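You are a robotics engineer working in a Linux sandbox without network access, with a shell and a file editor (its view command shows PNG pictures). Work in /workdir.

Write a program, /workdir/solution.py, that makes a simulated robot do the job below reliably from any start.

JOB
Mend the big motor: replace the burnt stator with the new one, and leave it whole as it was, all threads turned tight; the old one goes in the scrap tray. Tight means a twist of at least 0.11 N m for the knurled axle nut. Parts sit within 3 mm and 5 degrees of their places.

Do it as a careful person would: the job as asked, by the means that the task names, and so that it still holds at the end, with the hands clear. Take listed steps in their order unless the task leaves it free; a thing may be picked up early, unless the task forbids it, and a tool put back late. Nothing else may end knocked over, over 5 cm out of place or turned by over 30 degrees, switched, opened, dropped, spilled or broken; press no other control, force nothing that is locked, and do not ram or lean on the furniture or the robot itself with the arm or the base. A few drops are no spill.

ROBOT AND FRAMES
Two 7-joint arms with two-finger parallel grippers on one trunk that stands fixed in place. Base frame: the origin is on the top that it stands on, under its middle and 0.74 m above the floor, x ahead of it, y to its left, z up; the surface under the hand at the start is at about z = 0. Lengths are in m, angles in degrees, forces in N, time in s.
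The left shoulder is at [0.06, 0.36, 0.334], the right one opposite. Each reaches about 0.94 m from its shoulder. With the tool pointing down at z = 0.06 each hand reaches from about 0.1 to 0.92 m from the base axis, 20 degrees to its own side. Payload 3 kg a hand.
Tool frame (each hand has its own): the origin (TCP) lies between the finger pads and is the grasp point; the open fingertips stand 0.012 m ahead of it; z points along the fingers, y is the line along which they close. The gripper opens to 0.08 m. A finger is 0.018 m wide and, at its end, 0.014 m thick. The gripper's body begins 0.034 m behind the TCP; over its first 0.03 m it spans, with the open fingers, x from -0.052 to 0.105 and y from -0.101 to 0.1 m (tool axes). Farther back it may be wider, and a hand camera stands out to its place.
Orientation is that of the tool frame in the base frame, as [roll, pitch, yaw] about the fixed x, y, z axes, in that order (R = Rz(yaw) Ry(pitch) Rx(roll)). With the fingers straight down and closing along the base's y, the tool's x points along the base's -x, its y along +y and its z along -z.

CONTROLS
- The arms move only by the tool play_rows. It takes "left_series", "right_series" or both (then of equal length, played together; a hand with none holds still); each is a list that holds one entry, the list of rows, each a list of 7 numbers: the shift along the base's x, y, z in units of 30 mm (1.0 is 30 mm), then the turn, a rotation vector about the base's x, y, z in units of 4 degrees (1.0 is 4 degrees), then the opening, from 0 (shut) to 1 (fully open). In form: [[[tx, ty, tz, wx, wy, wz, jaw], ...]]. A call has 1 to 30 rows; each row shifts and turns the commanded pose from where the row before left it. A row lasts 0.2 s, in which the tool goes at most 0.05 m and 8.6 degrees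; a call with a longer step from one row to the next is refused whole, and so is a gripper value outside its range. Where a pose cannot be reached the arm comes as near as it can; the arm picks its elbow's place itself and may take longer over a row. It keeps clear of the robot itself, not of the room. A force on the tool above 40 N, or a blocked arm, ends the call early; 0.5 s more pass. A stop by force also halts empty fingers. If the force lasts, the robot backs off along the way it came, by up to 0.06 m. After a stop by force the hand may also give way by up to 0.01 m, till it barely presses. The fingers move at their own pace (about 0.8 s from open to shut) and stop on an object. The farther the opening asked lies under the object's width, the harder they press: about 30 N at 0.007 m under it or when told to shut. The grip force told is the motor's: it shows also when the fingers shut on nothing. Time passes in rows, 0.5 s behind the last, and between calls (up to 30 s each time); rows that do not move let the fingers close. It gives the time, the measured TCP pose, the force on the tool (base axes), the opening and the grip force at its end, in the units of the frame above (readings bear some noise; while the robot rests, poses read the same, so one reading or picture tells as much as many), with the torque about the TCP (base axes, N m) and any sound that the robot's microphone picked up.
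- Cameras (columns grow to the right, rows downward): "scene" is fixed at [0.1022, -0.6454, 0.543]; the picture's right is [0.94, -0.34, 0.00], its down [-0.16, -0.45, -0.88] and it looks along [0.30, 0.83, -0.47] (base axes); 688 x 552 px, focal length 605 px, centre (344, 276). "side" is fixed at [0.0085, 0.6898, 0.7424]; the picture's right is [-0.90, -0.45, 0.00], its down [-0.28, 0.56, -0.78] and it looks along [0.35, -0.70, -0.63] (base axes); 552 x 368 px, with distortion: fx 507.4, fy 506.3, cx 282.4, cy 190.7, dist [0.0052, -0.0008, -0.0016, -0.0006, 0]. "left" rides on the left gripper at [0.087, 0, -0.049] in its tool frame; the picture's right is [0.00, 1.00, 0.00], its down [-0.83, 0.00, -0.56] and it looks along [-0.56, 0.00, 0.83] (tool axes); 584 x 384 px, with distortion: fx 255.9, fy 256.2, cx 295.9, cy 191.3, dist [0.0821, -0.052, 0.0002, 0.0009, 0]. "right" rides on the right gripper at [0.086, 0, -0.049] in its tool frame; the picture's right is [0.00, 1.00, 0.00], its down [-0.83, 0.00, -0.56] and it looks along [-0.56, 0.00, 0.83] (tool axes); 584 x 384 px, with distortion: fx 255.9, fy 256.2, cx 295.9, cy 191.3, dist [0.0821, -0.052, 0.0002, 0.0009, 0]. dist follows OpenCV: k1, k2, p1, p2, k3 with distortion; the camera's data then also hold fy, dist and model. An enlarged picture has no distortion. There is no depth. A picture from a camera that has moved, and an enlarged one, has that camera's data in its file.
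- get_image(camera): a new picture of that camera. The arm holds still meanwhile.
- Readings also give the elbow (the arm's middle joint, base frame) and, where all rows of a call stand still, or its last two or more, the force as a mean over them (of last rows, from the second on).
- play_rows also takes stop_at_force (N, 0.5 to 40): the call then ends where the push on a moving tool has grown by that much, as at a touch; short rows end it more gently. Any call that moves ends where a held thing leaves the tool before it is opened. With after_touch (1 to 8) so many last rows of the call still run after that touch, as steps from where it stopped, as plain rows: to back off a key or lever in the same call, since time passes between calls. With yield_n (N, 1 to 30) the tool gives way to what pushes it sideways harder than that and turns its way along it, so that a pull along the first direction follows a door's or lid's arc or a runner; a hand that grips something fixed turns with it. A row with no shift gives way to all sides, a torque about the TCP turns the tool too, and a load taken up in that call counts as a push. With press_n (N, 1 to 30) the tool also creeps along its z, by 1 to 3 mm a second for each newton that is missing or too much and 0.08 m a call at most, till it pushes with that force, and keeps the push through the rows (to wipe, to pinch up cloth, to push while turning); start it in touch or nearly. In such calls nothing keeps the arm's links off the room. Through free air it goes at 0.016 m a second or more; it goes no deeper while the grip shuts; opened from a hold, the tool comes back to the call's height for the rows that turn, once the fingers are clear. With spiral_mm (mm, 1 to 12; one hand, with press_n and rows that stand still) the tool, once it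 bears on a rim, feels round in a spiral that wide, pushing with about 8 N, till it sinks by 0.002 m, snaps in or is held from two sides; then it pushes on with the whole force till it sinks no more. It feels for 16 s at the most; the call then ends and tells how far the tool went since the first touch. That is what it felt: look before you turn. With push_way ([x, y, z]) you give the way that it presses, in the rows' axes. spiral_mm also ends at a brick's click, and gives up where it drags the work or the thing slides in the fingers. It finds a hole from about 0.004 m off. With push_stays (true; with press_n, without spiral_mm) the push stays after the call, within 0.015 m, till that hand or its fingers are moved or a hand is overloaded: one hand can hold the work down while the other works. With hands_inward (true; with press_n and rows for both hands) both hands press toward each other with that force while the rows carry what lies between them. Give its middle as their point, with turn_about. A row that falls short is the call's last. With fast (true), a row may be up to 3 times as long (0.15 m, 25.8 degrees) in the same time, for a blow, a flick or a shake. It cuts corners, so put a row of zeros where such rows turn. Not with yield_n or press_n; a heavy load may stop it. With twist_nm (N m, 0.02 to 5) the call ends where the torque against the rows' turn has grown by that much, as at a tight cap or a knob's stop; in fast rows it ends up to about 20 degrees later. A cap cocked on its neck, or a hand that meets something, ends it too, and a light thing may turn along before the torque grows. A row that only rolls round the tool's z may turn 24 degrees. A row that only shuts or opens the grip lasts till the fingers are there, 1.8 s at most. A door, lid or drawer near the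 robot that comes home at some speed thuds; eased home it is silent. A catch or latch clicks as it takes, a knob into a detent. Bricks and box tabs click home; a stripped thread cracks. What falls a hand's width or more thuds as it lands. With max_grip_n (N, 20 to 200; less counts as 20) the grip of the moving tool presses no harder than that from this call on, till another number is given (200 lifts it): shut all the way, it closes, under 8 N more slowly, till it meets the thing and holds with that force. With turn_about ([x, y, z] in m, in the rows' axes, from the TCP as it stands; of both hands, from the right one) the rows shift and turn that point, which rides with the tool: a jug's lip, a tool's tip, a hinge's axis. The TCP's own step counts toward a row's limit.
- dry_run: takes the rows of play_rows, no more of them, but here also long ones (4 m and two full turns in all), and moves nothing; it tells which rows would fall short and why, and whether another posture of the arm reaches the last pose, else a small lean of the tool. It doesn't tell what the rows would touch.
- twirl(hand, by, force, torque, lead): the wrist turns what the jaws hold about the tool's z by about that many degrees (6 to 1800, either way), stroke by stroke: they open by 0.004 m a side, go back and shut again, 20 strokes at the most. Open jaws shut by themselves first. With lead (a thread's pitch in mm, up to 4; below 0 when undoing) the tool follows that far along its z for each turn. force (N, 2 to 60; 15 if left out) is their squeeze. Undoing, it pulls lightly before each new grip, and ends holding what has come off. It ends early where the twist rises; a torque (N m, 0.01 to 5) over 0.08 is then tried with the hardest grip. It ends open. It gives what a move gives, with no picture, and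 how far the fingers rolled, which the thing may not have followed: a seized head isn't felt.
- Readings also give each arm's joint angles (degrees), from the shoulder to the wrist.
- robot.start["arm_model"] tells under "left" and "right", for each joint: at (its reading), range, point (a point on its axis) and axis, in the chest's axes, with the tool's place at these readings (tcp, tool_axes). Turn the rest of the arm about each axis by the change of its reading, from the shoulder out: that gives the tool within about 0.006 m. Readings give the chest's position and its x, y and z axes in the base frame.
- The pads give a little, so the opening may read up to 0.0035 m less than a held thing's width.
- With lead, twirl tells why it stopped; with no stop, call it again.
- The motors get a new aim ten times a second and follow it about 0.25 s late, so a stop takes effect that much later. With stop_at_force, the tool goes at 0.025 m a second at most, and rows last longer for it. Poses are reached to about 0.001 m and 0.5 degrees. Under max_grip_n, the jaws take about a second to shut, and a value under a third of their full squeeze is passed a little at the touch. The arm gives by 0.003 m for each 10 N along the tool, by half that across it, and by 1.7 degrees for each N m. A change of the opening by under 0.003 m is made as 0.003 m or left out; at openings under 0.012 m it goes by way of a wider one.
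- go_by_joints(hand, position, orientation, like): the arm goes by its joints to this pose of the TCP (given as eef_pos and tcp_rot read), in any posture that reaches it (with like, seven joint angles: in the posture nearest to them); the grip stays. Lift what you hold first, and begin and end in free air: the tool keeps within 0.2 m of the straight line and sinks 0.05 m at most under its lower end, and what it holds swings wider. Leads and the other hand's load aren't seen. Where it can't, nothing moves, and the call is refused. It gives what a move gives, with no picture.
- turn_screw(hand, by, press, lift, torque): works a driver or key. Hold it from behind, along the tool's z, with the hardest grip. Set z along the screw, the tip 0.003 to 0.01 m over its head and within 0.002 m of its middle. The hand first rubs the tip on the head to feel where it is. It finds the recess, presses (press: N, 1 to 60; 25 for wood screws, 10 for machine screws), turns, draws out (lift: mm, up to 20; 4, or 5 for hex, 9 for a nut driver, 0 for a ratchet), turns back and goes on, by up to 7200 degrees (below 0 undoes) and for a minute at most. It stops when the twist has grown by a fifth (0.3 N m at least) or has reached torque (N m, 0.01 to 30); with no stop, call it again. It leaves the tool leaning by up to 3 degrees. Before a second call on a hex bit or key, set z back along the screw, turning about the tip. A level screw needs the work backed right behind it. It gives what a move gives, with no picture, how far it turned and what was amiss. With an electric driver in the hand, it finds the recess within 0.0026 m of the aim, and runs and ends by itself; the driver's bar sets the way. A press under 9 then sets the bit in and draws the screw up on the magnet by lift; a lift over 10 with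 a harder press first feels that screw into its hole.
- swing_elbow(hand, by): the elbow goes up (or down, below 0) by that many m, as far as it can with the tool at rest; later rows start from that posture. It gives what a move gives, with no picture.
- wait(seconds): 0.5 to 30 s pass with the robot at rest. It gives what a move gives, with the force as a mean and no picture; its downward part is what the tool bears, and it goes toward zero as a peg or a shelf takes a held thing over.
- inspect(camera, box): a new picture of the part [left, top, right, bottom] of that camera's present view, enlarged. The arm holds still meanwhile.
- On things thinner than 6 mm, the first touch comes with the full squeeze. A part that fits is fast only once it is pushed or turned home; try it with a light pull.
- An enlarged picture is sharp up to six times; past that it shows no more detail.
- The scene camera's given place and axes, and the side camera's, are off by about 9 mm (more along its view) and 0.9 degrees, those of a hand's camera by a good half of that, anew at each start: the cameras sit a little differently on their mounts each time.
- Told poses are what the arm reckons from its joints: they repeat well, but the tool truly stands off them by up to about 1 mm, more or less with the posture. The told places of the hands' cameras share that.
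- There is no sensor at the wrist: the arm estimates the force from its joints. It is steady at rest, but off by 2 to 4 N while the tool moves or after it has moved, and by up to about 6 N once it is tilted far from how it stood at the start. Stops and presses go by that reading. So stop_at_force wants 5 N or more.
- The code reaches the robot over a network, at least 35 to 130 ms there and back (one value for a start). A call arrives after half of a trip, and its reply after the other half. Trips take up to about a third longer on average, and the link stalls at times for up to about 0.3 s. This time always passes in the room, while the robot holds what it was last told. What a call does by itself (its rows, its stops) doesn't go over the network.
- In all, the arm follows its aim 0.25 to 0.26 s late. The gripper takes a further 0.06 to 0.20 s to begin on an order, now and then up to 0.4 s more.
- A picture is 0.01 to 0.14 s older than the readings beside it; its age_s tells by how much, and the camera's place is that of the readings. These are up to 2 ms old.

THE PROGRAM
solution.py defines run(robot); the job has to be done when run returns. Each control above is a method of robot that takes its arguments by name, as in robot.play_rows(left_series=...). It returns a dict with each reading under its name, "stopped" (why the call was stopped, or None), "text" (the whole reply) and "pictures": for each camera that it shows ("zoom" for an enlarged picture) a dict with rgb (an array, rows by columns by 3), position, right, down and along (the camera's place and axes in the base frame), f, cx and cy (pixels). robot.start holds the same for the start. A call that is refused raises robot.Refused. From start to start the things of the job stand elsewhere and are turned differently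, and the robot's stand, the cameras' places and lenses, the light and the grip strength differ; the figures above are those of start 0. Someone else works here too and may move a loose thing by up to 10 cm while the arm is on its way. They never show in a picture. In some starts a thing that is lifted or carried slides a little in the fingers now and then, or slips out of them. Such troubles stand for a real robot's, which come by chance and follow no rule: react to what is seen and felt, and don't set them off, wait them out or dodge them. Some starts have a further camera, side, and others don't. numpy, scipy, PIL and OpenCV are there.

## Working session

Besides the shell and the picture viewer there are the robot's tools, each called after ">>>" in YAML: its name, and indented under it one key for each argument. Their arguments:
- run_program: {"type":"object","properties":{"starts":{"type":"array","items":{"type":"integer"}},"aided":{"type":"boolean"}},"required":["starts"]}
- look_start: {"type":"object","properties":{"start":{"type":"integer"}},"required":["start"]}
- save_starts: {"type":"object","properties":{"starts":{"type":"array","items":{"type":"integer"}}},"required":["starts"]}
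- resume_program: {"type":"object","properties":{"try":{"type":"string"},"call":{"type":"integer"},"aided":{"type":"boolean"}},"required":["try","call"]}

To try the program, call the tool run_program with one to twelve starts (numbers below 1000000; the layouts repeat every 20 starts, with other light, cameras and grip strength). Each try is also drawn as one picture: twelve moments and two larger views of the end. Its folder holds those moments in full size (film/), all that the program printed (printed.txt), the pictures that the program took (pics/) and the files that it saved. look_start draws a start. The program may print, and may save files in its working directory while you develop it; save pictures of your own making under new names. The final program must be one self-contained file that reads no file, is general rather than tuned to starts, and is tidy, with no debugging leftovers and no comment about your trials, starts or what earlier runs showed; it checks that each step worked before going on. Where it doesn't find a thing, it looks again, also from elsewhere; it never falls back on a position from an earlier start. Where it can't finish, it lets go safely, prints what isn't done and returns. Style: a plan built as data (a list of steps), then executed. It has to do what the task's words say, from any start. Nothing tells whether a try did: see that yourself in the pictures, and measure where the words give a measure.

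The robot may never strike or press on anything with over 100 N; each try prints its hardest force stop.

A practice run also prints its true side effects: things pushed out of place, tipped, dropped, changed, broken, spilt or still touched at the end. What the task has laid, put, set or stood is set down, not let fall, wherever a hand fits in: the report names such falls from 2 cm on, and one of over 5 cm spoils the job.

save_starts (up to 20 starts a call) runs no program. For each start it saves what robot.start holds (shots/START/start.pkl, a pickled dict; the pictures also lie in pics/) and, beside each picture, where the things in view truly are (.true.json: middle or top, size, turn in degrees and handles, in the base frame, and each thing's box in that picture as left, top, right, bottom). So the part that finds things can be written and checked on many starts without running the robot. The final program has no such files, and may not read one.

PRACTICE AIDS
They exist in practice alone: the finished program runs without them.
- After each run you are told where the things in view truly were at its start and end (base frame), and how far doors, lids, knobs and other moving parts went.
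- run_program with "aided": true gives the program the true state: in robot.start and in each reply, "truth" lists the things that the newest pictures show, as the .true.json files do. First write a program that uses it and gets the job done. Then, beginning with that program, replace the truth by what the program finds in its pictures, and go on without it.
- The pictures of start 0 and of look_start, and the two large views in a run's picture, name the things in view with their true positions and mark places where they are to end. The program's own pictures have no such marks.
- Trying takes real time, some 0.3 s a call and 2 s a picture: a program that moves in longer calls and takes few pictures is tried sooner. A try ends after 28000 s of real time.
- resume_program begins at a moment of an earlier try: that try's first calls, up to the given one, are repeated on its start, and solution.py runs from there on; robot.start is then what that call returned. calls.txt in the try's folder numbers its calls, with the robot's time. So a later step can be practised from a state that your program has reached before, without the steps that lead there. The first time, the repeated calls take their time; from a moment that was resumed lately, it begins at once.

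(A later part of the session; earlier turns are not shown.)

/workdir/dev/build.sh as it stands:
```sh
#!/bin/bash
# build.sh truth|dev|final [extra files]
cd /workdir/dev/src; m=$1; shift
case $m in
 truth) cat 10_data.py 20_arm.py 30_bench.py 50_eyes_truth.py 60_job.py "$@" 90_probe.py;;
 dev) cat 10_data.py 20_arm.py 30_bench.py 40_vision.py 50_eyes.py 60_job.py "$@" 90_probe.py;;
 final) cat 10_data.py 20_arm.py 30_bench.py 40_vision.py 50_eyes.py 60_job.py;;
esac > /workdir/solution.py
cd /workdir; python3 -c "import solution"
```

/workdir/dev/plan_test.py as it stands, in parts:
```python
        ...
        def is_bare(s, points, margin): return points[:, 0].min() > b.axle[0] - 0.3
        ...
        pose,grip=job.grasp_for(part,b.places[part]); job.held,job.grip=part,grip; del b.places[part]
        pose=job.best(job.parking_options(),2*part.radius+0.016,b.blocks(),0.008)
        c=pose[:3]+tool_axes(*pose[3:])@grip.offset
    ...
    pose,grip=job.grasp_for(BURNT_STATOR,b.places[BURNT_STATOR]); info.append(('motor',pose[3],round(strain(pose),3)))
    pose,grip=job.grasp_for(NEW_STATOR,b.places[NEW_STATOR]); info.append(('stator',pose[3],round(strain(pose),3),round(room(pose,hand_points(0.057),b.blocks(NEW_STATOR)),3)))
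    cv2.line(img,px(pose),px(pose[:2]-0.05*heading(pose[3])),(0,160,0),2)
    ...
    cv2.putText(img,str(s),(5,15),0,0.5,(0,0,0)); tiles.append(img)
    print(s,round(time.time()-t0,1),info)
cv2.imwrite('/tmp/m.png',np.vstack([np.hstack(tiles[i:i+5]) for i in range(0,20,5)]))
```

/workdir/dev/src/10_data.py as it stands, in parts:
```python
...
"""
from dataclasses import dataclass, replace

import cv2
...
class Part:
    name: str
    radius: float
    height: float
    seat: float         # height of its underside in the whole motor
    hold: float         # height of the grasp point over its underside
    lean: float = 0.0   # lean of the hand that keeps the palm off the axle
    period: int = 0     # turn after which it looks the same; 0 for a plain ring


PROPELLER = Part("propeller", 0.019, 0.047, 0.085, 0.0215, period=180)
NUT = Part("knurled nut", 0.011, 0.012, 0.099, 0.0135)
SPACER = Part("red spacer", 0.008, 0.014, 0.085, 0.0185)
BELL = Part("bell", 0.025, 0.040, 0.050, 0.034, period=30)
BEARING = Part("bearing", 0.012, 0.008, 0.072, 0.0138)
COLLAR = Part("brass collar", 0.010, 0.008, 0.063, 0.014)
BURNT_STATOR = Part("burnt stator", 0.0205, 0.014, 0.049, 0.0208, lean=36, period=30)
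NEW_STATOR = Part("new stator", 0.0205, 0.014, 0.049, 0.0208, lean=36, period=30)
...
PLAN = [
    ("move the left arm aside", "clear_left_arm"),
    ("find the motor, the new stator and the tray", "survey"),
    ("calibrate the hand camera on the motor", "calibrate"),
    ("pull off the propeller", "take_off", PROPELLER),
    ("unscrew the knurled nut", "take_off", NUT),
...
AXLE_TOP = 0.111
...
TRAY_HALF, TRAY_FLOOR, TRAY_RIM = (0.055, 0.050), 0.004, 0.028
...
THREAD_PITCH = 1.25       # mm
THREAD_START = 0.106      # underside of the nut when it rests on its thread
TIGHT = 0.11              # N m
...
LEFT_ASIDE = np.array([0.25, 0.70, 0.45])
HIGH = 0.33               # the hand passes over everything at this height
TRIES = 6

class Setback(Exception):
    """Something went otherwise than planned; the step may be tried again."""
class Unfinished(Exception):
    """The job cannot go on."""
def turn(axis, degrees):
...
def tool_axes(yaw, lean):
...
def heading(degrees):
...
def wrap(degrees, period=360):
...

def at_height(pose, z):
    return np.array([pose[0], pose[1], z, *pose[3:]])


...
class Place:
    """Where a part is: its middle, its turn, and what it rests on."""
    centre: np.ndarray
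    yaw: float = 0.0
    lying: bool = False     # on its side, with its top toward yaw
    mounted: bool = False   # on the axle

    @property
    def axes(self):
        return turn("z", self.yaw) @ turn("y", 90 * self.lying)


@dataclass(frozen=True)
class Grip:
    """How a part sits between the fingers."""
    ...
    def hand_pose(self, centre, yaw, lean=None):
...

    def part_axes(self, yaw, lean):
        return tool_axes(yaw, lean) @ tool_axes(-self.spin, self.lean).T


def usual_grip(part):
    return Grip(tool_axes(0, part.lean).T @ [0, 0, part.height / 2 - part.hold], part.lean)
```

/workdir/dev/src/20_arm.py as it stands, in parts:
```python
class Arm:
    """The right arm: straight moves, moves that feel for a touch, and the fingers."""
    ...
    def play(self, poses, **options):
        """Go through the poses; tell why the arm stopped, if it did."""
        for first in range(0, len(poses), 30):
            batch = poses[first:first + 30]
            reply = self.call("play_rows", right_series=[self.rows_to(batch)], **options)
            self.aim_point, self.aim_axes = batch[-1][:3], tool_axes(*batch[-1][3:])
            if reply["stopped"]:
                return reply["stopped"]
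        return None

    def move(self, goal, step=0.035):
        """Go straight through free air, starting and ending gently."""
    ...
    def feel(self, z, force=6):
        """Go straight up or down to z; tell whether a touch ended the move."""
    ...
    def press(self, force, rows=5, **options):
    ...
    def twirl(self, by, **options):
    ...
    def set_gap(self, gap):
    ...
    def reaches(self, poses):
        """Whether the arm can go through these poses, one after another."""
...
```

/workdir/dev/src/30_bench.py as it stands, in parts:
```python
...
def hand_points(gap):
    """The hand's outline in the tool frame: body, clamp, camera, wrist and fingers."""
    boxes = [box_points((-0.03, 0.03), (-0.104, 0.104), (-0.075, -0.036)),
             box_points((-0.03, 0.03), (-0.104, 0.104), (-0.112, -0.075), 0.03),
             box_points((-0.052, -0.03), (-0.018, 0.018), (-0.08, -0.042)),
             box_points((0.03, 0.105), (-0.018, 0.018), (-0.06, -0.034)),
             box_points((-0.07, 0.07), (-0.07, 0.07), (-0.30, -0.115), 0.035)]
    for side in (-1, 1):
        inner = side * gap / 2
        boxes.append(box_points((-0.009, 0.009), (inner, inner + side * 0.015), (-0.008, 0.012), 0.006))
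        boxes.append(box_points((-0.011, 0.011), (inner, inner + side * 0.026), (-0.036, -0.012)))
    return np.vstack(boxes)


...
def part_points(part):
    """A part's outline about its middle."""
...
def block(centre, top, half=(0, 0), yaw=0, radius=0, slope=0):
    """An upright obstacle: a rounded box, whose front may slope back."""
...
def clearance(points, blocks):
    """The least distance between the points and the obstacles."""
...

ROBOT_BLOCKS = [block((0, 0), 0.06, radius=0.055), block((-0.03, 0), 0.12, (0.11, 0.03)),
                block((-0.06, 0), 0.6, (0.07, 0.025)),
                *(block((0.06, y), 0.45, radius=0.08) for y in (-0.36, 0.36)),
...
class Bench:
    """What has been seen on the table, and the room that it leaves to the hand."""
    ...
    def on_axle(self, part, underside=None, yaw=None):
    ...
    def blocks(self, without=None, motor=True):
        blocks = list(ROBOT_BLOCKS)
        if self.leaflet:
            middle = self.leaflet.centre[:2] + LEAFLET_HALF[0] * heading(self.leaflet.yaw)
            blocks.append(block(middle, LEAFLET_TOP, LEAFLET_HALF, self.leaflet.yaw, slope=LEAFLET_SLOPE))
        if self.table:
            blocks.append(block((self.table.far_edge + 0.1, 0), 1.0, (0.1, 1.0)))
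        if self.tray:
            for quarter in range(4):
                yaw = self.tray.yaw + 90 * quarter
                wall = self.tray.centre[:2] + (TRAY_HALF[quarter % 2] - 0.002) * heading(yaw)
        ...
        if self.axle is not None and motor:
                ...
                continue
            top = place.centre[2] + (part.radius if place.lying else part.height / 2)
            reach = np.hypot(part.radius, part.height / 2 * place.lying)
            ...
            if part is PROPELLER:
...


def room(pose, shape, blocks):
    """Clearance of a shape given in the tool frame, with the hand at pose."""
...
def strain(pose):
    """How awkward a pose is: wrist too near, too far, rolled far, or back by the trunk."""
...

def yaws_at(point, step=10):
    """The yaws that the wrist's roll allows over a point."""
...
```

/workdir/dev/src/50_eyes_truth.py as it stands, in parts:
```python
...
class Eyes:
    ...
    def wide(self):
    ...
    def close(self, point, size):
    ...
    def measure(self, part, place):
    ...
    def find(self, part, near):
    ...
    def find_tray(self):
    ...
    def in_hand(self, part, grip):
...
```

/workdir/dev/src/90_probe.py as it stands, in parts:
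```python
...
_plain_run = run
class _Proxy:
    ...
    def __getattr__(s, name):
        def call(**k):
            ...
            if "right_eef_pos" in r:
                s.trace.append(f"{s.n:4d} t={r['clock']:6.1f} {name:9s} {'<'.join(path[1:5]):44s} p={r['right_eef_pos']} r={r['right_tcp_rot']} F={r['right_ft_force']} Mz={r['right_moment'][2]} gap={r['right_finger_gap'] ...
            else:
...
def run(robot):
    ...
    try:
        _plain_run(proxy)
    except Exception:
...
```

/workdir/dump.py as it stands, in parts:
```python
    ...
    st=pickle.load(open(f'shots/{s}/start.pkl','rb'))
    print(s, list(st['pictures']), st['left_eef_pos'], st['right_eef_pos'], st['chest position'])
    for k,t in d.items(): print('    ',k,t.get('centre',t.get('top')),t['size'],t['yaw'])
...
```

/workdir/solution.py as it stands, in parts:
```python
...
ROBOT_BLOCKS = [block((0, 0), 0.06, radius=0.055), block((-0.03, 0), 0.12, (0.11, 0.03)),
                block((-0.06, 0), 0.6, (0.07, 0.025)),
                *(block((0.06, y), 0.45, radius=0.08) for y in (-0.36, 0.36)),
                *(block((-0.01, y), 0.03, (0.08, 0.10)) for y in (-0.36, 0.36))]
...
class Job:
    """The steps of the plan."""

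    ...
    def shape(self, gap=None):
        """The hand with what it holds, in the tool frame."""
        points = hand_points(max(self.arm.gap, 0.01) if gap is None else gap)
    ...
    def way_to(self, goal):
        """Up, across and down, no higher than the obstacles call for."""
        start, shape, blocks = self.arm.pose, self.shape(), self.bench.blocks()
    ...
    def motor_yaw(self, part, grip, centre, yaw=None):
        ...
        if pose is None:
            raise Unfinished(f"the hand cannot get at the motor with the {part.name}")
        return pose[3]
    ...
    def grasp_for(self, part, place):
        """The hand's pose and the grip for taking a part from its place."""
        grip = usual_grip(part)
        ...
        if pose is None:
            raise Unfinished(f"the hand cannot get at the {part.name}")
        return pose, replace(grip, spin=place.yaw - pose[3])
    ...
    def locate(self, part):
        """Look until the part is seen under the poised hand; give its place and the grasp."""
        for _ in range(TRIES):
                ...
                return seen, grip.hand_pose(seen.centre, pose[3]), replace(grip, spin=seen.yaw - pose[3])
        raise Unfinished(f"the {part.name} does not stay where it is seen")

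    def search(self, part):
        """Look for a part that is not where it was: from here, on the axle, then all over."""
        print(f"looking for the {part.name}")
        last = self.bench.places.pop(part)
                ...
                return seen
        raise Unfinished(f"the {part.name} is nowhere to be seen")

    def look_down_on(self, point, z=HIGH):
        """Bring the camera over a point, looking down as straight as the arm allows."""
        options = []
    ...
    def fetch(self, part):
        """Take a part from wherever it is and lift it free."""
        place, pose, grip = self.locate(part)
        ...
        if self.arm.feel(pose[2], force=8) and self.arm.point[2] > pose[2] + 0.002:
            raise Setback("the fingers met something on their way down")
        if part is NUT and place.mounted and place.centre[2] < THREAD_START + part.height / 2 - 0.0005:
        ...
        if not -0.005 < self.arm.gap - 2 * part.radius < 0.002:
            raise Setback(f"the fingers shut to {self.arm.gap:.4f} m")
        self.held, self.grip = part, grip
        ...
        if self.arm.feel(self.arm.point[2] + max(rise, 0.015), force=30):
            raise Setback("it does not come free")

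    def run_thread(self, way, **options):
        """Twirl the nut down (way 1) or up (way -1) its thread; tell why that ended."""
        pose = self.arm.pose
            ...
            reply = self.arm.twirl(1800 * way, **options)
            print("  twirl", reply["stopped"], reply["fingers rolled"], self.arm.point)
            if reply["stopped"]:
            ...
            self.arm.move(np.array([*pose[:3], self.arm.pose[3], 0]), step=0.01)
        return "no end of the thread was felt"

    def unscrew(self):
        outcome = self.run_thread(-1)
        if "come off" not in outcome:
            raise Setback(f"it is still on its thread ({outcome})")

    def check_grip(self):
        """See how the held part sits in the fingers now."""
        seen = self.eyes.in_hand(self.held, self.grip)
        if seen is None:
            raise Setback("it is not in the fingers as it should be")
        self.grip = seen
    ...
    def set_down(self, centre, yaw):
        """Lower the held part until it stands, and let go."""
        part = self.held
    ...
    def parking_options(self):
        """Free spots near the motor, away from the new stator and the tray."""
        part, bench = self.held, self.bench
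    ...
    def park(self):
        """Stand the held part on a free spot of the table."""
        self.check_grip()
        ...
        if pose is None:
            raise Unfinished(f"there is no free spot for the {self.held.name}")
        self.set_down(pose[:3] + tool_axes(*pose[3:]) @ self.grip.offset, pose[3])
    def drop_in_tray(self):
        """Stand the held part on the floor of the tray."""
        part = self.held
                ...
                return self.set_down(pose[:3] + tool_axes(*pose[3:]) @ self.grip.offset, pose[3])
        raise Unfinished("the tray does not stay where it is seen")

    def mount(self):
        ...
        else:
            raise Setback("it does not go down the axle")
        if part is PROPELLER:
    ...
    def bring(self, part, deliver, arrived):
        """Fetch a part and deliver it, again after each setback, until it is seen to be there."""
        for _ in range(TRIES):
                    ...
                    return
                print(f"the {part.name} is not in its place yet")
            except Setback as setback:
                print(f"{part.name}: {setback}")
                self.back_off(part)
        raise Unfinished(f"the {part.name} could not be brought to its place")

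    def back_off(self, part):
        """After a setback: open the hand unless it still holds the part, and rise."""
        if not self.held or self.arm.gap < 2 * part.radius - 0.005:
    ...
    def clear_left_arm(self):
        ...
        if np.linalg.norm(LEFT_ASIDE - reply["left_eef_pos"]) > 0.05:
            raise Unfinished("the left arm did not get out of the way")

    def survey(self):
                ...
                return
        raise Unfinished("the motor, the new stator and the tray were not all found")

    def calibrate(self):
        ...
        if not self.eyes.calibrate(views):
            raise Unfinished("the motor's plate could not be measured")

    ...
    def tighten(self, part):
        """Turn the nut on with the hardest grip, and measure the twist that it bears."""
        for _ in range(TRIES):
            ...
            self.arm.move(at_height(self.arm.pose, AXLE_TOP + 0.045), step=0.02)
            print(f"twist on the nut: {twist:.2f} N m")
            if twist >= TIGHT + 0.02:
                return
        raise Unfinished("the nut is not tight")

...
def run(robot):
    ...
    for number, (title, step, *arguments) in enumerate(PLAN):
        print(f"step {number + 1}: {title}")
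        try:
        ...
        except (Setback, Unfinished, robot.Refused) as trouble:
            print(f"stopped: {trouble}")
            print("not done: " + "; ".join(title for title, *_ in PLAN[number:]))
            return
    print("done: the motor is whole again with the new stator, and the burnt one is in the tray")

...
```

```bash
cd /workdir/dev/src
python3 - <<'EOF'
s=open('10_data.py').read()
s=s.replace("from dataclasses import dataclass, replace\n","import heapq\nfrom dataclasses import dataclass, replace\n")
s=s.replace("TRIES = 6","LEAN_LIMITS = (-20, 45)   # beyond these the camera or the palm would meet the table\nTRIES = 8")
a=s.index("def usual_grip(part):")
s=s[:a]+'''def usual_grip(part, lean=None):
    lean = part.lean if lean is None else lean
    return Grip(tool_axes(0, lean).T @ [0, 0, part.height / 2 - part.hold], lean)


def side_grip(part, lean):
    """The grip on a part that lies on its side, its top toward the camera."""
    return Grip(tool_axes(0, lean).T @ [0.007, 0, min(0, part.radius - 0.0155)], lean + 90)
'''
open('10_data.py','w').write(s)
s=open('30_bench.py').read()
s=s.replace("ROBOT_BLOCKS = [block((0, 0), 0.06, radius=0.055), block((-0.03, 0), 0.12, (0.11, 0.03)),","ROBOT_BLOCKS = [block((0, 0), 0.05, radius=0.05), block((-0.03, 0), 0.105, (0.099, 0.021), radius=0.005),")
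s=s.replace("block((-0.06, 0), 0.6, (0.07, 0.025)),","block((-0.06, 0), 0.6, (0.07, 0.02)),")
open('30_bench.py','w').write(s)
EOF
cat > 60_job.py <<'EOF'


class Job:
    """The steps of the plan."""

    def __init__(self, robot):
        self.arm = Arm(robot)
        self.bench = Bench()
        self.eyes = Eyes(self.arm, self.bench)
        self.held = None        # Part
        self.grip = None        # Grip

    # ---- getting about

    def shape(self, gap=None):
        """The hand with what it holds, in the tool frame."""
        points = hand_points(max(self.arm.gap, 0.01) if gap is None else gap)
        if self.held:
            points = np.vstack([points, self.grip.offset + part_points(self.held) @ self.grip.axes.T])
        return points

    def way_to(self, goal):
        """Up, across and down, no higher than the obstacles call for."""
        start, shape, blocks = self.arm.pose, self.shape(), self.bench.blocks()
        span = goal - start
        count = int(max(np.linalg.norm(span[:2]) / 0.015, np.abs(span[3:]).max() / 8)) + 2
        z = max(start[2], goal[2])
        wanted = 0.012 if count > 2 else 0.002
        for pose in np.linspace(start, goal, count):
            while z < HIGH and room(at_height(pose, z), shape, blocks) < wanted:
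                z += 0.01
        return [at_height(start, z), at_height(goal, z), goal]

    def travel(self, goal):
        for pose in self.way_to(goal):
            self.arm.move(pose)

    def best(self, options, gap, blocks, least=0.002):
        """The cheapest of the (cost, pose, ...) options that has room and can be reached."""
        shape, refusals = self.shape(gap), 0
        queue = [(cost + strain(pose), number, False) for number, (cost, pose, *_) in enumerate(options)]
        heapq.heapify(queue)
        while queue and refusals < 40:
            cost, number, measured = heapq.heappop(queue)
            pose = options[number][1]
            if not measured:
                space = room(pose, shape, blocks)
                if space >= least:
                    heapq.heappush(queue, (cost + 15 * max(0, 0.015 - space), number, True))
            elif self.arm.reaches(self.way_to(at_height(pose, pose[2] + 0.06)) + [pose]):
                return options[number][1:]
            else:
                refusals += 1
        return None

    def look_down_on(self, point, z=HIGH):
        """Bring the camera over a point, looking down as straight as the arm allows."""
        options = []
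        for lean in (34, 17, 0):
            for yaw in yaws_at(np.array(point), 30):
                camera = tool_axes(yaw, lean) @ [0.087, 0, -0.049]
                cost = (34 - lean) / 100 + abs(yaw - 90) / 500
                options.append((cost, np.array([*(point - camera[:2]), z, yaw, lean])))
        choice = self.best(options, None, self.bench.blocks(), 0.015)
        if choice:
            self.travel(choice[0])

    # ---- finding and taking

    def grasp_for(self, part, place):
        """The hand's pose and the grip for taking a part from its place."""
        yaws = yaws_at(place.centre)
        if place.lying:
            yaws = snapped(yaws, place.yaw + 180, 360 if part in (BELL, PROPELLER) else 180)
            grips = [(lean / 100, side_grip(part, lean)) for lean in (-20, -10, 0)]
        else:
            yaws = snapped(yaws, place.yaw, 180) if part is PROPELLER else yaws
            leans = {part.lean} if place.mounted else {part.lean, 0, 20, -20}
            grips = [(0.12 * (lean != part.lean), usual_grip(part, lean)) for lean in sorted(leans)]
        liked = 90 if place.mounted else self.arm.pose[3]
        options = [(cost + abs(yaw - liked) / 3000, grip.hand_pose(place.centre, yaw, grip.lean - 90 * place.lying),
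                    replace(grip, spin=place.yaw - yaw)) for cost, grip in grips for yaw in yaws]
        choice = self.best(options, part.opening, self.bench.blocks(part, motor=not place.mounted))
        if not choice:
            raise Unfinished(f"the hand cannot get at the {part.name}")
        return choice

    def look_at(self, part, pose):
        """Look at a part from over the pose in which it is gripped, and search if it is not there."""
        place = self.bench.places[part]
        self.travel(at_height(pose, max(pose[2] + 0.045, AXLE_TOP + 0.03 if place.mounted else 0.07)))
        self.bench.places[part] = self.eyes.measure(part, place) or self.search(part)
        return self.bench.places[part]

    def locate(self, part):
        """Look until the part is seen under the poised hand; give its place and the grasp."""
        for _ in range(TRIES):
            expected = self.bench.places[part]
            pose, grip = self.grasp_for(part, expected)
            seen = self.look_at(part, pose)
            shift, swing = seen.centre - expected.centre, wrap(seen.yaw - expected.yaw, 180)
            turned = seen.lying != expected.lying or ((seen.lying or part is PROPELLER) and abs(swing) > 4)
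            if np.linalg.norm(shift) < 0.004 and not turned:
                return seen, pose + [*shift, 0, 0], replace(grip, spin=seen.yaw - pose[3])
        raise Unfinished(f"the {part.name} does not stay where it is seen")

    def search(self, part):
        """Look for a part that is not where it was: near there, on the axle, then all over."""
        print(f"  looking for the {part.name}")
        last = self.bench.places.pop(part)
        for point in [last.centre[:2], self.bench.axle, (0.28, -0.1), (0.28, 0.15), (0.28, 0.32), (0.42, -0.2)]:
            self.look_down_on(point)
            seen = self.eyes.find(part, last.centre)
            if seen:
                return seen
        raise Unfinished(f"the {part.name} is nowhere to be seen")

    def reach_round(self, part):
        """Bring the open fingers down round a part."""
        place, pose, grip = self.locate(part)
        self.arm.set_gap(part.opening)
        top = max(place.centre[2] + part.half_height(place), AXLE_TOP * place.mounted)
        self.arm.move(at_height(pose, top + 0.022), step=0.02)
        if self.arm.feel(pose[2], force=8) and self.arm.point[2] > pose[2] + 0.002:
            raise Setback("the fingers met something on their way down")
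        return place, grip

    def shut_on(self, part):
        self.arm.set_gap(0)
        if not -0.005 < self.arm.gap - 2 * part.radius < 0.002:
            raise Setback(f"the fingers shut to {self.arm.gap:.4f} m")

    def fetch(self, part):
        """Take a part from wherever it is and lift it free."""
        place, grip = self.reach_round(part)
        underside = place.centre[2] - part.half_height(place)
        if part is NUT and place.mounted and underside < THREAD_START - 0.0005:
            outcome = self.run_thread(-1)
            if "come off" not in outcome:
                raise Setback(f"it is still on its thread ({outcome})")
        self.shut_on(part)
        self.held, self.grip = part, grip
        del self.bench.places[part]
        rise = AXLE_TOP + 0.012 - underside if place.mounted else 0.02
        if self.arm.feel(self.arm.point[2] + max(rise, 0.015), force=30):
            raise Setback("it does not come free")

    def run_thread(self, way, **options):
        """Twirl the nut down (way 1) or up (way -1) its thread; tell why that ended."""
        pose = self.arm.pose
        for _ in range(TRIES):
            reply = self.arm.twirl(1800 * way, **options)
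            print("  twirl", reply["stopped"], reply["fingers rolled"], self.arm.point)
            if reply["stopped"]:
                return reply["stopped"]
            travel = abs(reply["fingers rolled"]) / 360 * THREAD_PITCH / 1000
            pose[2] = np.clip(pose[2] - way * travel, NUT.seat + NUT.hold, THREAD_START + NUT.hold)
            self.arm.move(np.array([*pose[:3], self.arm.pose[3], 0]), step=0.01)
        return "no end of the thread was felt"

    def check_grip(self):
        """See how the held part sits in the fingers now."""
        seen = self.eyes.in_hand(self.held, self.grip)
        if seen is None:
            raise Setback("it is not in the fingers as it should be")
        self.grip = seen

    def let_go(self, place):
        part, self.held = self.held, None
        self.bench.places[part] = place
        self.arm.set_gap(part.opening)
        top = max(place.centre[2] + part.height / 2, AXLE_TOP * place.mounted)
        self.arm.move(at_height(self.arm.pose, max(top + 0.03, self.arm.point[2] + 0.045)), step=0.02)

    # ---- putting down

    def standing_pose(self, spot, yaw):
        """The hand's pose in which the held part, as upright as may be, touches down at a spot."""
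        part, lean = self.held, np.clip(self.grip.lean, *LEAN_LIMITS)
        tip = np.radians(abs(self.grip.lean - lean))
        rise = part.height / 2 * np.cos(tip) + part.radius * np.sin(tip)
        return self.grip.hand_pose(spot + [0, 0, rise], yaw, lean)

    def set_down(self, spot, yaw):
        """Lower the held part until it stands, and let go."""
        part = self.held
        self.travel(self.standing_pose(spot + [0, 0, 0.035], yaw))
        self.check_grip()
        pose = self.standing_pose(spot, yaw)
        self.arm.move(at_height(pose, pose[2] + 0.012), step=0.02)
        for _ in range(3):
            if not self.arm.feel(pose[2] - 0.002, force=5) or self.arm.point[2] < pose[2] + 0.004:
                return self.let_go(Place(spot + [0, 0, part.height / 2], yaw + self.grip.spin))
        raise Setback("something is in the way under it")

    def parking_options(self):
        """Free spots near the motor, away from the new stator and the tray."""
        part, bench = self.held, self.bench
        keep_free = [place.centre[:2] for place in (bench.tray, bench.places.get(NEW_STATOR)) if place]
        berth = 0.15 if part.height > 0.02 else 0.08
        blocks, outline, options = bench.blocks(), part_points(part) * [1, 1, 0], []
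        for distance in np.arange(0.10, 0.30, 0.015):
            for angle in np.arange(0, 360, 0.9 / distance):
                spot = np.array([*(bench.axle + distance * heading(angle)), 0])
                if clearance(spot[None], blocks) < part.radius + 0.028:
                    continue
                cost = distance + 1.5 * sum(max(0, berth - np.linalg.norm(spot[:2] - other)) for other in keep_free)
                for yaw in yaws_at(spot, 20):
                    points = spot + outline @ turn("z", yaw + self.grip.spin).T
                    if bench.table.is_bare(points, 0.02) and clearance(points, blocks) > 0.02:
                        options.append((cost + abs(yaw - 90) / 4000, self.standing_pose(spot, yaw), spot))
        return options

    def park(self):
        """Stand the held part on a free spot of the table."""
        choice = self.best(self.parking_options(), self.held.opening, self.bench.blocks(), 0.008)
        if not choice:
            raise Unfinished(f"there is no free spot for the {self.held.name}")
        pose, spot = choice
        self.set_down(spot, pose[3])

    def lay_in_tray(self):
        """Stand the held part on the floor of the tray."""
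        for _ in range(TRIES):
            tray, options = self.bench.tray, []
            for yaw in yaws_at(tray.centre):
                for shift in (0, 0.008, 0.016, 0.022):
                    spot = np.array([*(tray.centre[:2] - shift * heading(yaw)), TRAY_FLOOR])
                    options.append((shift, self.standing_pose(spot, yaw), spot))
            choice = self.best(options, self.held.opening, self.bench.blocks())
            if not choice:
                print("  NO ROOM IN TRAY")
                return self.park()
            pose, spot = choice
            print("  tray room", room(pose, self.shape(self.held.opening), self.bench.blocks()))
            self.travel(at_height(pose, 0.14))
            self.bench.tray = self.eyes.find_tray() or tray
            if np.linalg.norm(self.bench.tray.centre - tray.centre) < 0.003:
                return self.set_down(spot, pose[3])
        raise Unfinished("the tray does not stay where it is seen")

    def fits_motor(self):
        """Whether the part is held so that fingers and palm stay off the motor as it is seated."""
        usual = usual_grip(self.held)
        aside, _, deeper = tool_axes(0, self.grip.lean) @ self.grip.offset - tool_axes(0, usual.lean) @ usual.offset
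        return abs(self.grip.lean - usual.lean) < 4 and abs(aside) < 0.004 and -0.005 < deeper < 0.002

    def mount(self):
        """Slide the held part down the axle to its seat; stand it down first if it is held badly."""
        part, bench = self.held, self.bench
        if not self.fits_motor():
            return self.park()
        seat = bench.on_axle(part, THREAD_START if part is NUT else None)
        over = bench.on_axle(part, AXLE_TOP + 0.006).centre
        yaws = snapped(yaws_at(over), seat.yaw - self.grip.spin, part.period)
        options = [(abs(yaw - 90) / 3000, self.grip.hand_pose(seat.centre, yaw)) for yaw in yaws]
        choice = self.best(options, part.opening, bench.blocks(motor=False))
        if not choice:
            raise Unfinished(f"the hand cannot get at the motor with the {part.name}")
        yaw = choice[0][3]
        self.travel(self.grip.hand_pose(over + [0, 0, 0.012], yaw))
        self.check_grip()
        if not self.fits_motor():
            return self.park()
        yaw = snapped(yaw, seat.yaw - self.grip.spin, part.period)[0]
        self.arm.move(self.grip.hand_pose(over, yaw), step=0.02)
        self.slide_down(self.grip.hand_pose(seat.centre, yaw)[2], 0.008 if part is PROPELLER else 0.002)
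        if part is PROPELLER:
            reply = self.arm.press(20, rows=12)
            print("  press", reply["stopped"], self.arm.point, [l for l in reply["text"].split("\n") if "heard" in l])
        if part is NUT:
            self.run_thread(1, torque=0.15)
        self.let_go(bench.on_axle(part))

    def slide_down(self, home, slack):
        """Lower the hand to the height home, feeling for the hole wherever the part catches."""
        for _ in range(4):
            touched = self.arm.feel(home - 0.002)
            print("  insert", touched, round(self.arm.point[2] - home, 4), self.arm.state["right_ft_force"])
            if not touched or self.arm.point[2] < home + slack:
                return
            reply = self.arm.press(6 if self.held is NUT else 8, spiral_mm=4)
            print("  spiral", reply["stopped"], round(self.arm.point[2] - home, 4))
        raise Setback("it does not go down the axle")

    def bring(self, part, deliver, arrived):
        """Fetch a part and deliver it, again after each setback, until it is seen to be there."""
        for _ in range(TRIES):
            try:
                if not self.held:
                    self.fetch(part)
                self.check_grip()
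                deliver()
                pose = self.arm.pose
                if part is NUT and self.bench.places[part].mounted:
                    pose = self.grasp_for(part, self.bench.places[part])[0]
                if arrived(part, self.look_at(part, pose - [0, 0, 0.045, 0, 0])):
                    return
                print(f"  the {part.name} is not in its place yet")
            except Setback as setback:
                print(f"  {part.name}: {setback}")
                self.back_off(part)
        raise Unfinished(f"the {part.name} could not be brought to its place")

    def back_off(self, part):
        """After a setback: open the hand unless it still holds the part, and rise."""
        if not self.held or self.arm.gap < 2 * part.radius - 0.005:
            if self.held:
                self.bench.places[part] = Place(np.array([*self.arm.point[:2], part.height / 2]))
            self.held = None
            self.arm.set_gap(part.opening)
        self.arm.feel(max(self.arm.point[2], AXLE_TOP + part.hold + 0.02), force=15)

    # ---- checks

    def is_parked(self, part, place):
        return not place.mounted and not place.lying

    def is_in_tray(self, part, place):
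        tray = self.bench.tray
        return bool(np.all(np.abs((place.centre - tray.centre) @ tray.axes)[:2] < TRAY_HALF))

    def is_seated(self, part, place):
        return place.mounted and abs(place.centre[2] - part.height / 2 - part.seat) < 0.002

    # ---- the plan's steps

    def clear_left_arm(self):
        shift = LEFT_ASIDE - self.arm.state["left_eef_pos"]
        count = int(np.linalg.norm(shift) / 0.035) + 1
        row = [float(v) for v in shift / count / 0.03] + [0.0, 0.0, 0.0, 1.0]
        reply = self.arm.call("play_rows", left_series=[[row] * count])
        if np.linalg.norm(LEFT_ASIDE - reply["left_eef_pos"]) > 0.05:
            raise Unfinished("the left arm did not get out of the way")

    def survey(self):
        views = []
        for number, point in enumerate([(0.27, -0.1), (0.27, 0.18), (0.36, 0.05), (0.2, 0.08)]):
            self.look_down_on(point)
            views.append(self.eyes.wide())
            if number and self.eyes.survey(views):
                return
        raise Unfinished("the motor, the new stator and the tray were not all found")

    def calibrate(self):
        views = []
        for z, yaw, lean in ((0.26, 90, 0), (0.17, 0, 0), (0.17, 90, 0), (0.17, 180, 0), (0.2, 180, 30), (0.2, 90, 30)):
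            pose = np.array([*self.bench.axle, z, yaw, lean])
            if room(pose, self.shape(), self.bench.blocks()) > 0.01 and self.arm.reaches(self.way_to(pose)):
                self.travel(pose)
                views.append(self.eyes.close(np.array([*self.bench.axle, 0.05]), 0.2))
        if not self.eyes.calibrate(views):
            raise Unfinished("the motor's plate could not be measured")

    def take_off(self, part):
        self.bring(part, self.park, self.is_parked)

    def scrap(self, part):
        self.bring(part, self.lay_in_tray, self.is_in_tray)

    def put_on(self, part):
        self.bring(part, self.mount, self.is_seated)

    def tighten(self, part):
        """Turn the nut on with the hardest grip, and measure the twist that it bears."""
        for _ in range(TRIES):
            self.reach_round(part)
            self.shut_on(part)
            pose = self.arm.pose
            self.arm.play(np.linspace(pose, pose - [0, 0, 0, 12, 0], 7)[1:])
            loaded = self.arm.call("wait", seconds=0.5)["right_moment"][2]
            self.arm.set_gap(part.opening)
            twist = loaded - self.arm.call("wait", seconds=0.5)["right_moment"][2]
            self.arm.move(at_height(self.arm.pose, AXLE_TOP + 0.045), step=0.02)
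            print(f"  twist on the nut: {twist:.2f} N m")
            if twist >= TIGHT + 0.02:
                return
        raise Unfinished("the nut is not tight")

    def withdraw(self):
        self.arm.move(at_height(self.arm.pose, HIGH))


def run(robot):
    job = Job(robot)
    for number, (title, step, *arguments) in enumerate(PLAN):
        print(f"step {number + 1}: {title}")
        try:
            getattr(job, step)(*arguments)
        except (Setback, Unfinished, robot.Refused) as trouble:
            print(f"stopped: {trouble}")
            print("not done: " + "; ".join(title for title, *_ in PLAN[number:]))
            return
    print("done: the motor is whole again with the new stator, and the burnt one is in the tray")
EOF
python3 - <<'EOF'
s=open('10_data.py').read()
s=s.replace('''    period: int = 0     # turn after which it looks the same; 0 for a plain ring
''','''    period: int = 0     # turn after which it looks the same; 0 for a plain ring

    @property
    def opening(self):
        return 2 * self.radius + 0.016

    def half_height(self, place):
        return self.radius if place.lying else self.height / 2
''')
s=s.replace('''    def part_axes(self, yaw, lean):
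        return tool_axes(yaw, lean) @ tool_axes(-self.spin, self.lean).T
''','''    @property
    def axes(self):
        """The part's axes in the tool frame."""
        return tool_axes(-self.spin, self.lean).T
''')
s=s.replace('''def at_height(''','''def snapped(yaws, target, period):
    """The yaws, each turned to the nearest one that equals target give or take whole periods."""
    yaws = np.atleast_1d(yaws)
    return np.unique(np.round(yaws + wrap(target - yaws, period), 2)) if period else yaws


def at_height(''')
open('10_data.py','w').write(s)
s=open('30_bench.py').read()
s=s.replace("top = place.centre[2] + (part.radius if place.lying else part.height / 2)","top = place.centre[2] + part.half_height(place)")
open('30_bench.py','w').write(s)
s=open('90_probe.py').read()
s=s.replace('''        _plain_run(proxy)''','''        import builtins, io, contextlib
        buf = io.StringIO()
        with contextlib.redirect_stdout(buf):
            try: _plain_run(proxy)
            except Exception: print(_tb.format_exc())
        open("log.txt", "w").write(buf.getvalue())
        step = ""
        for line in buf.getvalue().split("\\n"):
            if line.startswith("step "): step = line.split(":")[0][5:]
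            elif line.strip() and not line.startswith("  ."): print(step, line[:200])''')
open('90_probe.py','w').write(s)
s=open('60_job.py').read()
for w in ('twirl','insert','tray room'): s=s.replace(f'print("  {w}"',f'print("  .{w}"')
open('60_job.py','w').write(s)
s=open('/workdir/dev/plan_test.py').read()
s=s.replace("pose=job.best(job.parking_options(),2*part.radius+0.016,b.blocks(),0.008)","pose=job.best(job.parking_options(),2*part.radius+0.016,b.blocks(),0.008)[0]")
s=s.replace("info.append(('stator',pose[3],","info.append(('stator',pose[3],pose[4],")
s=s.replace("print(s,round(time.time()-t0,1),info)","print(s,round(time.time()-t0,1),[[x if isinstance(x,str) else float(x) for x in i] for i in info])")
open('/workdir/dev/plan_test.py','w').write(s)
EOF
../build.sh truth; cd /workdir; python3 dev/plan_test.py
```

```text
0 6.3 [['motor', 20.0, 0.0], ['stator', 190.0, 36.0, 0.001, 0.016]]
1 6.1 [['motor', 90.0, 0.0], ['stator', 10.0, 36.0, 0.0, 0.016]]
2 4.3 [['motor', 220.0, 0.0], ['stator', 190.0, 36.0, 0.0, 0.012]]
3 5.7 [['motor', 70.0, 0.0], ['stator', 60.0, 36.0, 0.0, 0.011]]
4 5.6 [['motor', 20.0, 0.0], ['stator', 200.0, 36.0, 0.0, 0.015]]
5 4.0 [['motor', 200.0, 0.0], ['stator', 40.0, 36.0, 0.0, 0.009]]Traceback (most recent call last):
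  File "/workdir/dev/plan_test.py", line 37, in <module>
    pose,grip=job.grasp_for(NEW_STATOR,b.places[NEW_STATOR]); info.append(('stator',pose[3],pose[4],round(strain(pose),3),round(room(pose,hand_points(0.057),b.blocks(NEW_STATOR)),3)))
              ~~~~~~~~~~~~~^^^^^^^^^^^^^^^^^^^^^^^^^^^^^^^^^
  File "/workdir/solution.py", line 602, in grasp_for
    raise Unfinished(f"the hand cannot get at the {part.name}")
solution.Unfinished: the hand cannot get at the new stator
```

View /tmp/m.png

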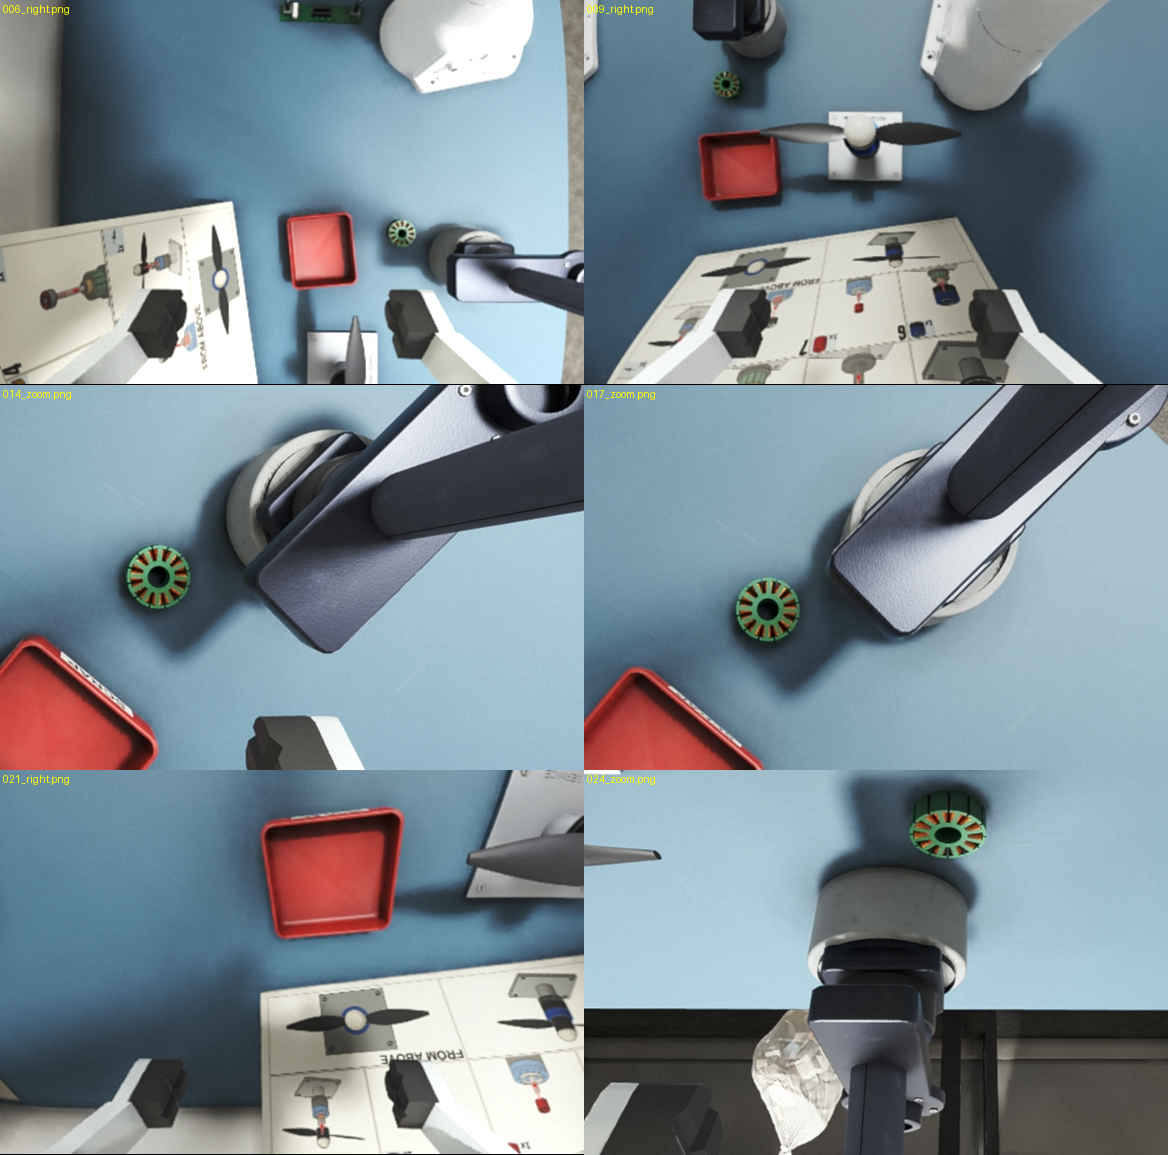

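```bash
cd /workdir; cat > /tmp/t.py <<'EOF'
import sys; sys.path.insert(0,'/workdir')
from solution import *
b=Bench(); b.axle=np.array([0.191,0.1775]); b.tray=Place(np.array([0.225,-0.014,0]),-84)
c=np.array([0.098,-0.04,0.007]); oth=b.blocks()[len(ROBOT_BLOCKS):]
for lean in (-20,-10,0,10,20,28,36):
    out=[]
    for yaw in yaws_at(c,10):
        pose=usual_grip(NEW_STATOR,lean).hand_pose(c,yaw)
        r=[room(pose,hand_points(0.057),[k]) for k in ROBOT_BLOCKS[:3]]+[room(pose,hand_points(0.057),oth)]
        if min(r)>-0.002: out.append(f"{yaw:.0f}:"+",".join(f"{x*1000:.0f}" for x in r))
    print(lean,out)
EOF
python3 /tmp/t.py
```

```text
-20 ['90:5,-2,4,16', '100:9,0,16,16']
-10 []
0 []
10 []
20 ['270:5,-2,4,16']
28 ['10:25,1,18,11', '270:5,0,10,11']
36 ['10:26,1,25,6', '270:7,-0,17,9']
```

```bash
cd /workdir/dev/src; sed -i 's/block((-0.03, 0), 0.105, (0.099, 0.021), radius=0.005)/block((-0.03, 0), 0.105, (0.097, 0.019), radius=0.005)/; s/box_points((0.03, 0.105), (-0.018, 0.018)/box_points((0.03, 0.105), (-0.015, 0.015)/; s/def yaws_at(point, step=10)/def yaws_at(point, step=5)/' 30_bench.py; ../build.sh truth; cd /workdir; python3 /tmp/t.py; python3 dev/plan_test.py
```

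```text
-20 ['90:5,0,4,16', '100:9,2,16,16', '180:26,-2,54,0', '190:24,-0,50,0']
-10 []
0 []
10 ['0:13,1,5,25']
20 ['0:20,1,5,14', '10:21,-0,20,14', '270:5,0,4,16']
28 ['0:27,1,12,11', '10:26,5,21,11', '270:5,2,10,11']
36 ['0:31,1,24,5', '10:26,4,27,6', '270:7,2,17,9']
0 7.3 [['motor', 20.0, 0.0], ['stator', -15.0, 36.0, 0.0, 0.014]]
1 7.4 [['motor', 90.0, 0.0], ['stator', 10.0, 36.0, 0.0, 0.016]]
2 5.0 [['motor', 220.0, 0.0], ['stator', 185.0, 36.0, 0.0, 0.013]]
3 5.7 [['motor', 70.0, 0.0], ['stator', 65.0, 36.0, 0.0, 0.015]]
4 5.7 [['motor', 20.0, 0.0], ['stator', 200.0, 36.0, 0.0, 0.015]]
5 4.0 [['motor', 25.0, 0.005], ['stator', 40.0, 36.0, 0.0, 0.009]]
6 2.9 [['motor', 35.0, 0.0], ['stator', 10.0, 36.0, 0.0, 0.004]]
7 5.9 [['motor', 90.0, 0.0], ['stator', 35.0, 36.0, 0.024, 0.016]]
8 5.8 [['motor', 10.0, 0.001], ['stator', 25.0, 36.0, 0.0, 0.012]]
9 5.3 [['motor', 70.0, 0.0], ['stator', 20.0, 36.0, 0.0, 0.005]]
10 5.3 [['motor', 70.0, 0.0], ['stator', 40.0, 0.0, 0.0, 0.018]]
11 5.0 [['motor', 70.0, 0.0], ['stator', 20.0, 36.0, 0.0, 0.004]]
12 4.8 [['motor', 45.0, 0.001], ['stator', 50.0, 36.0, 0.0, 0.014]]
13 5.4 [['motor', 70.0, 0.0], ['stator', 15.0, 36.0, 0.0, 0.015]]
14 3.7 [['motor', 20.0, 0.0], ['stator', 100.0, 0.0, 0.0, 0.016]]
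15 5.8 [['motor', 90.0, 0.0], ['stator', 10.0, 20.0, 0.011, 0.007]]
16 4.6 [['motor', 90.0, 0.0], ['stator', 0.0, 36.0, 0.0, 0.019]]
17 6.6 [['motor', 235.0, 0.027], ['stator', 10.0, 20.0, 0.0, 0.016]]
18 6.8 [['motor', 90.0, 0.0], ['stator', 25.0, 36.0, 0.0, 0.016]]
19 5.7 [['motor', -5.0, 0.0], ['stator', -30.0, 36.0, 0.016, 0.015]]
```

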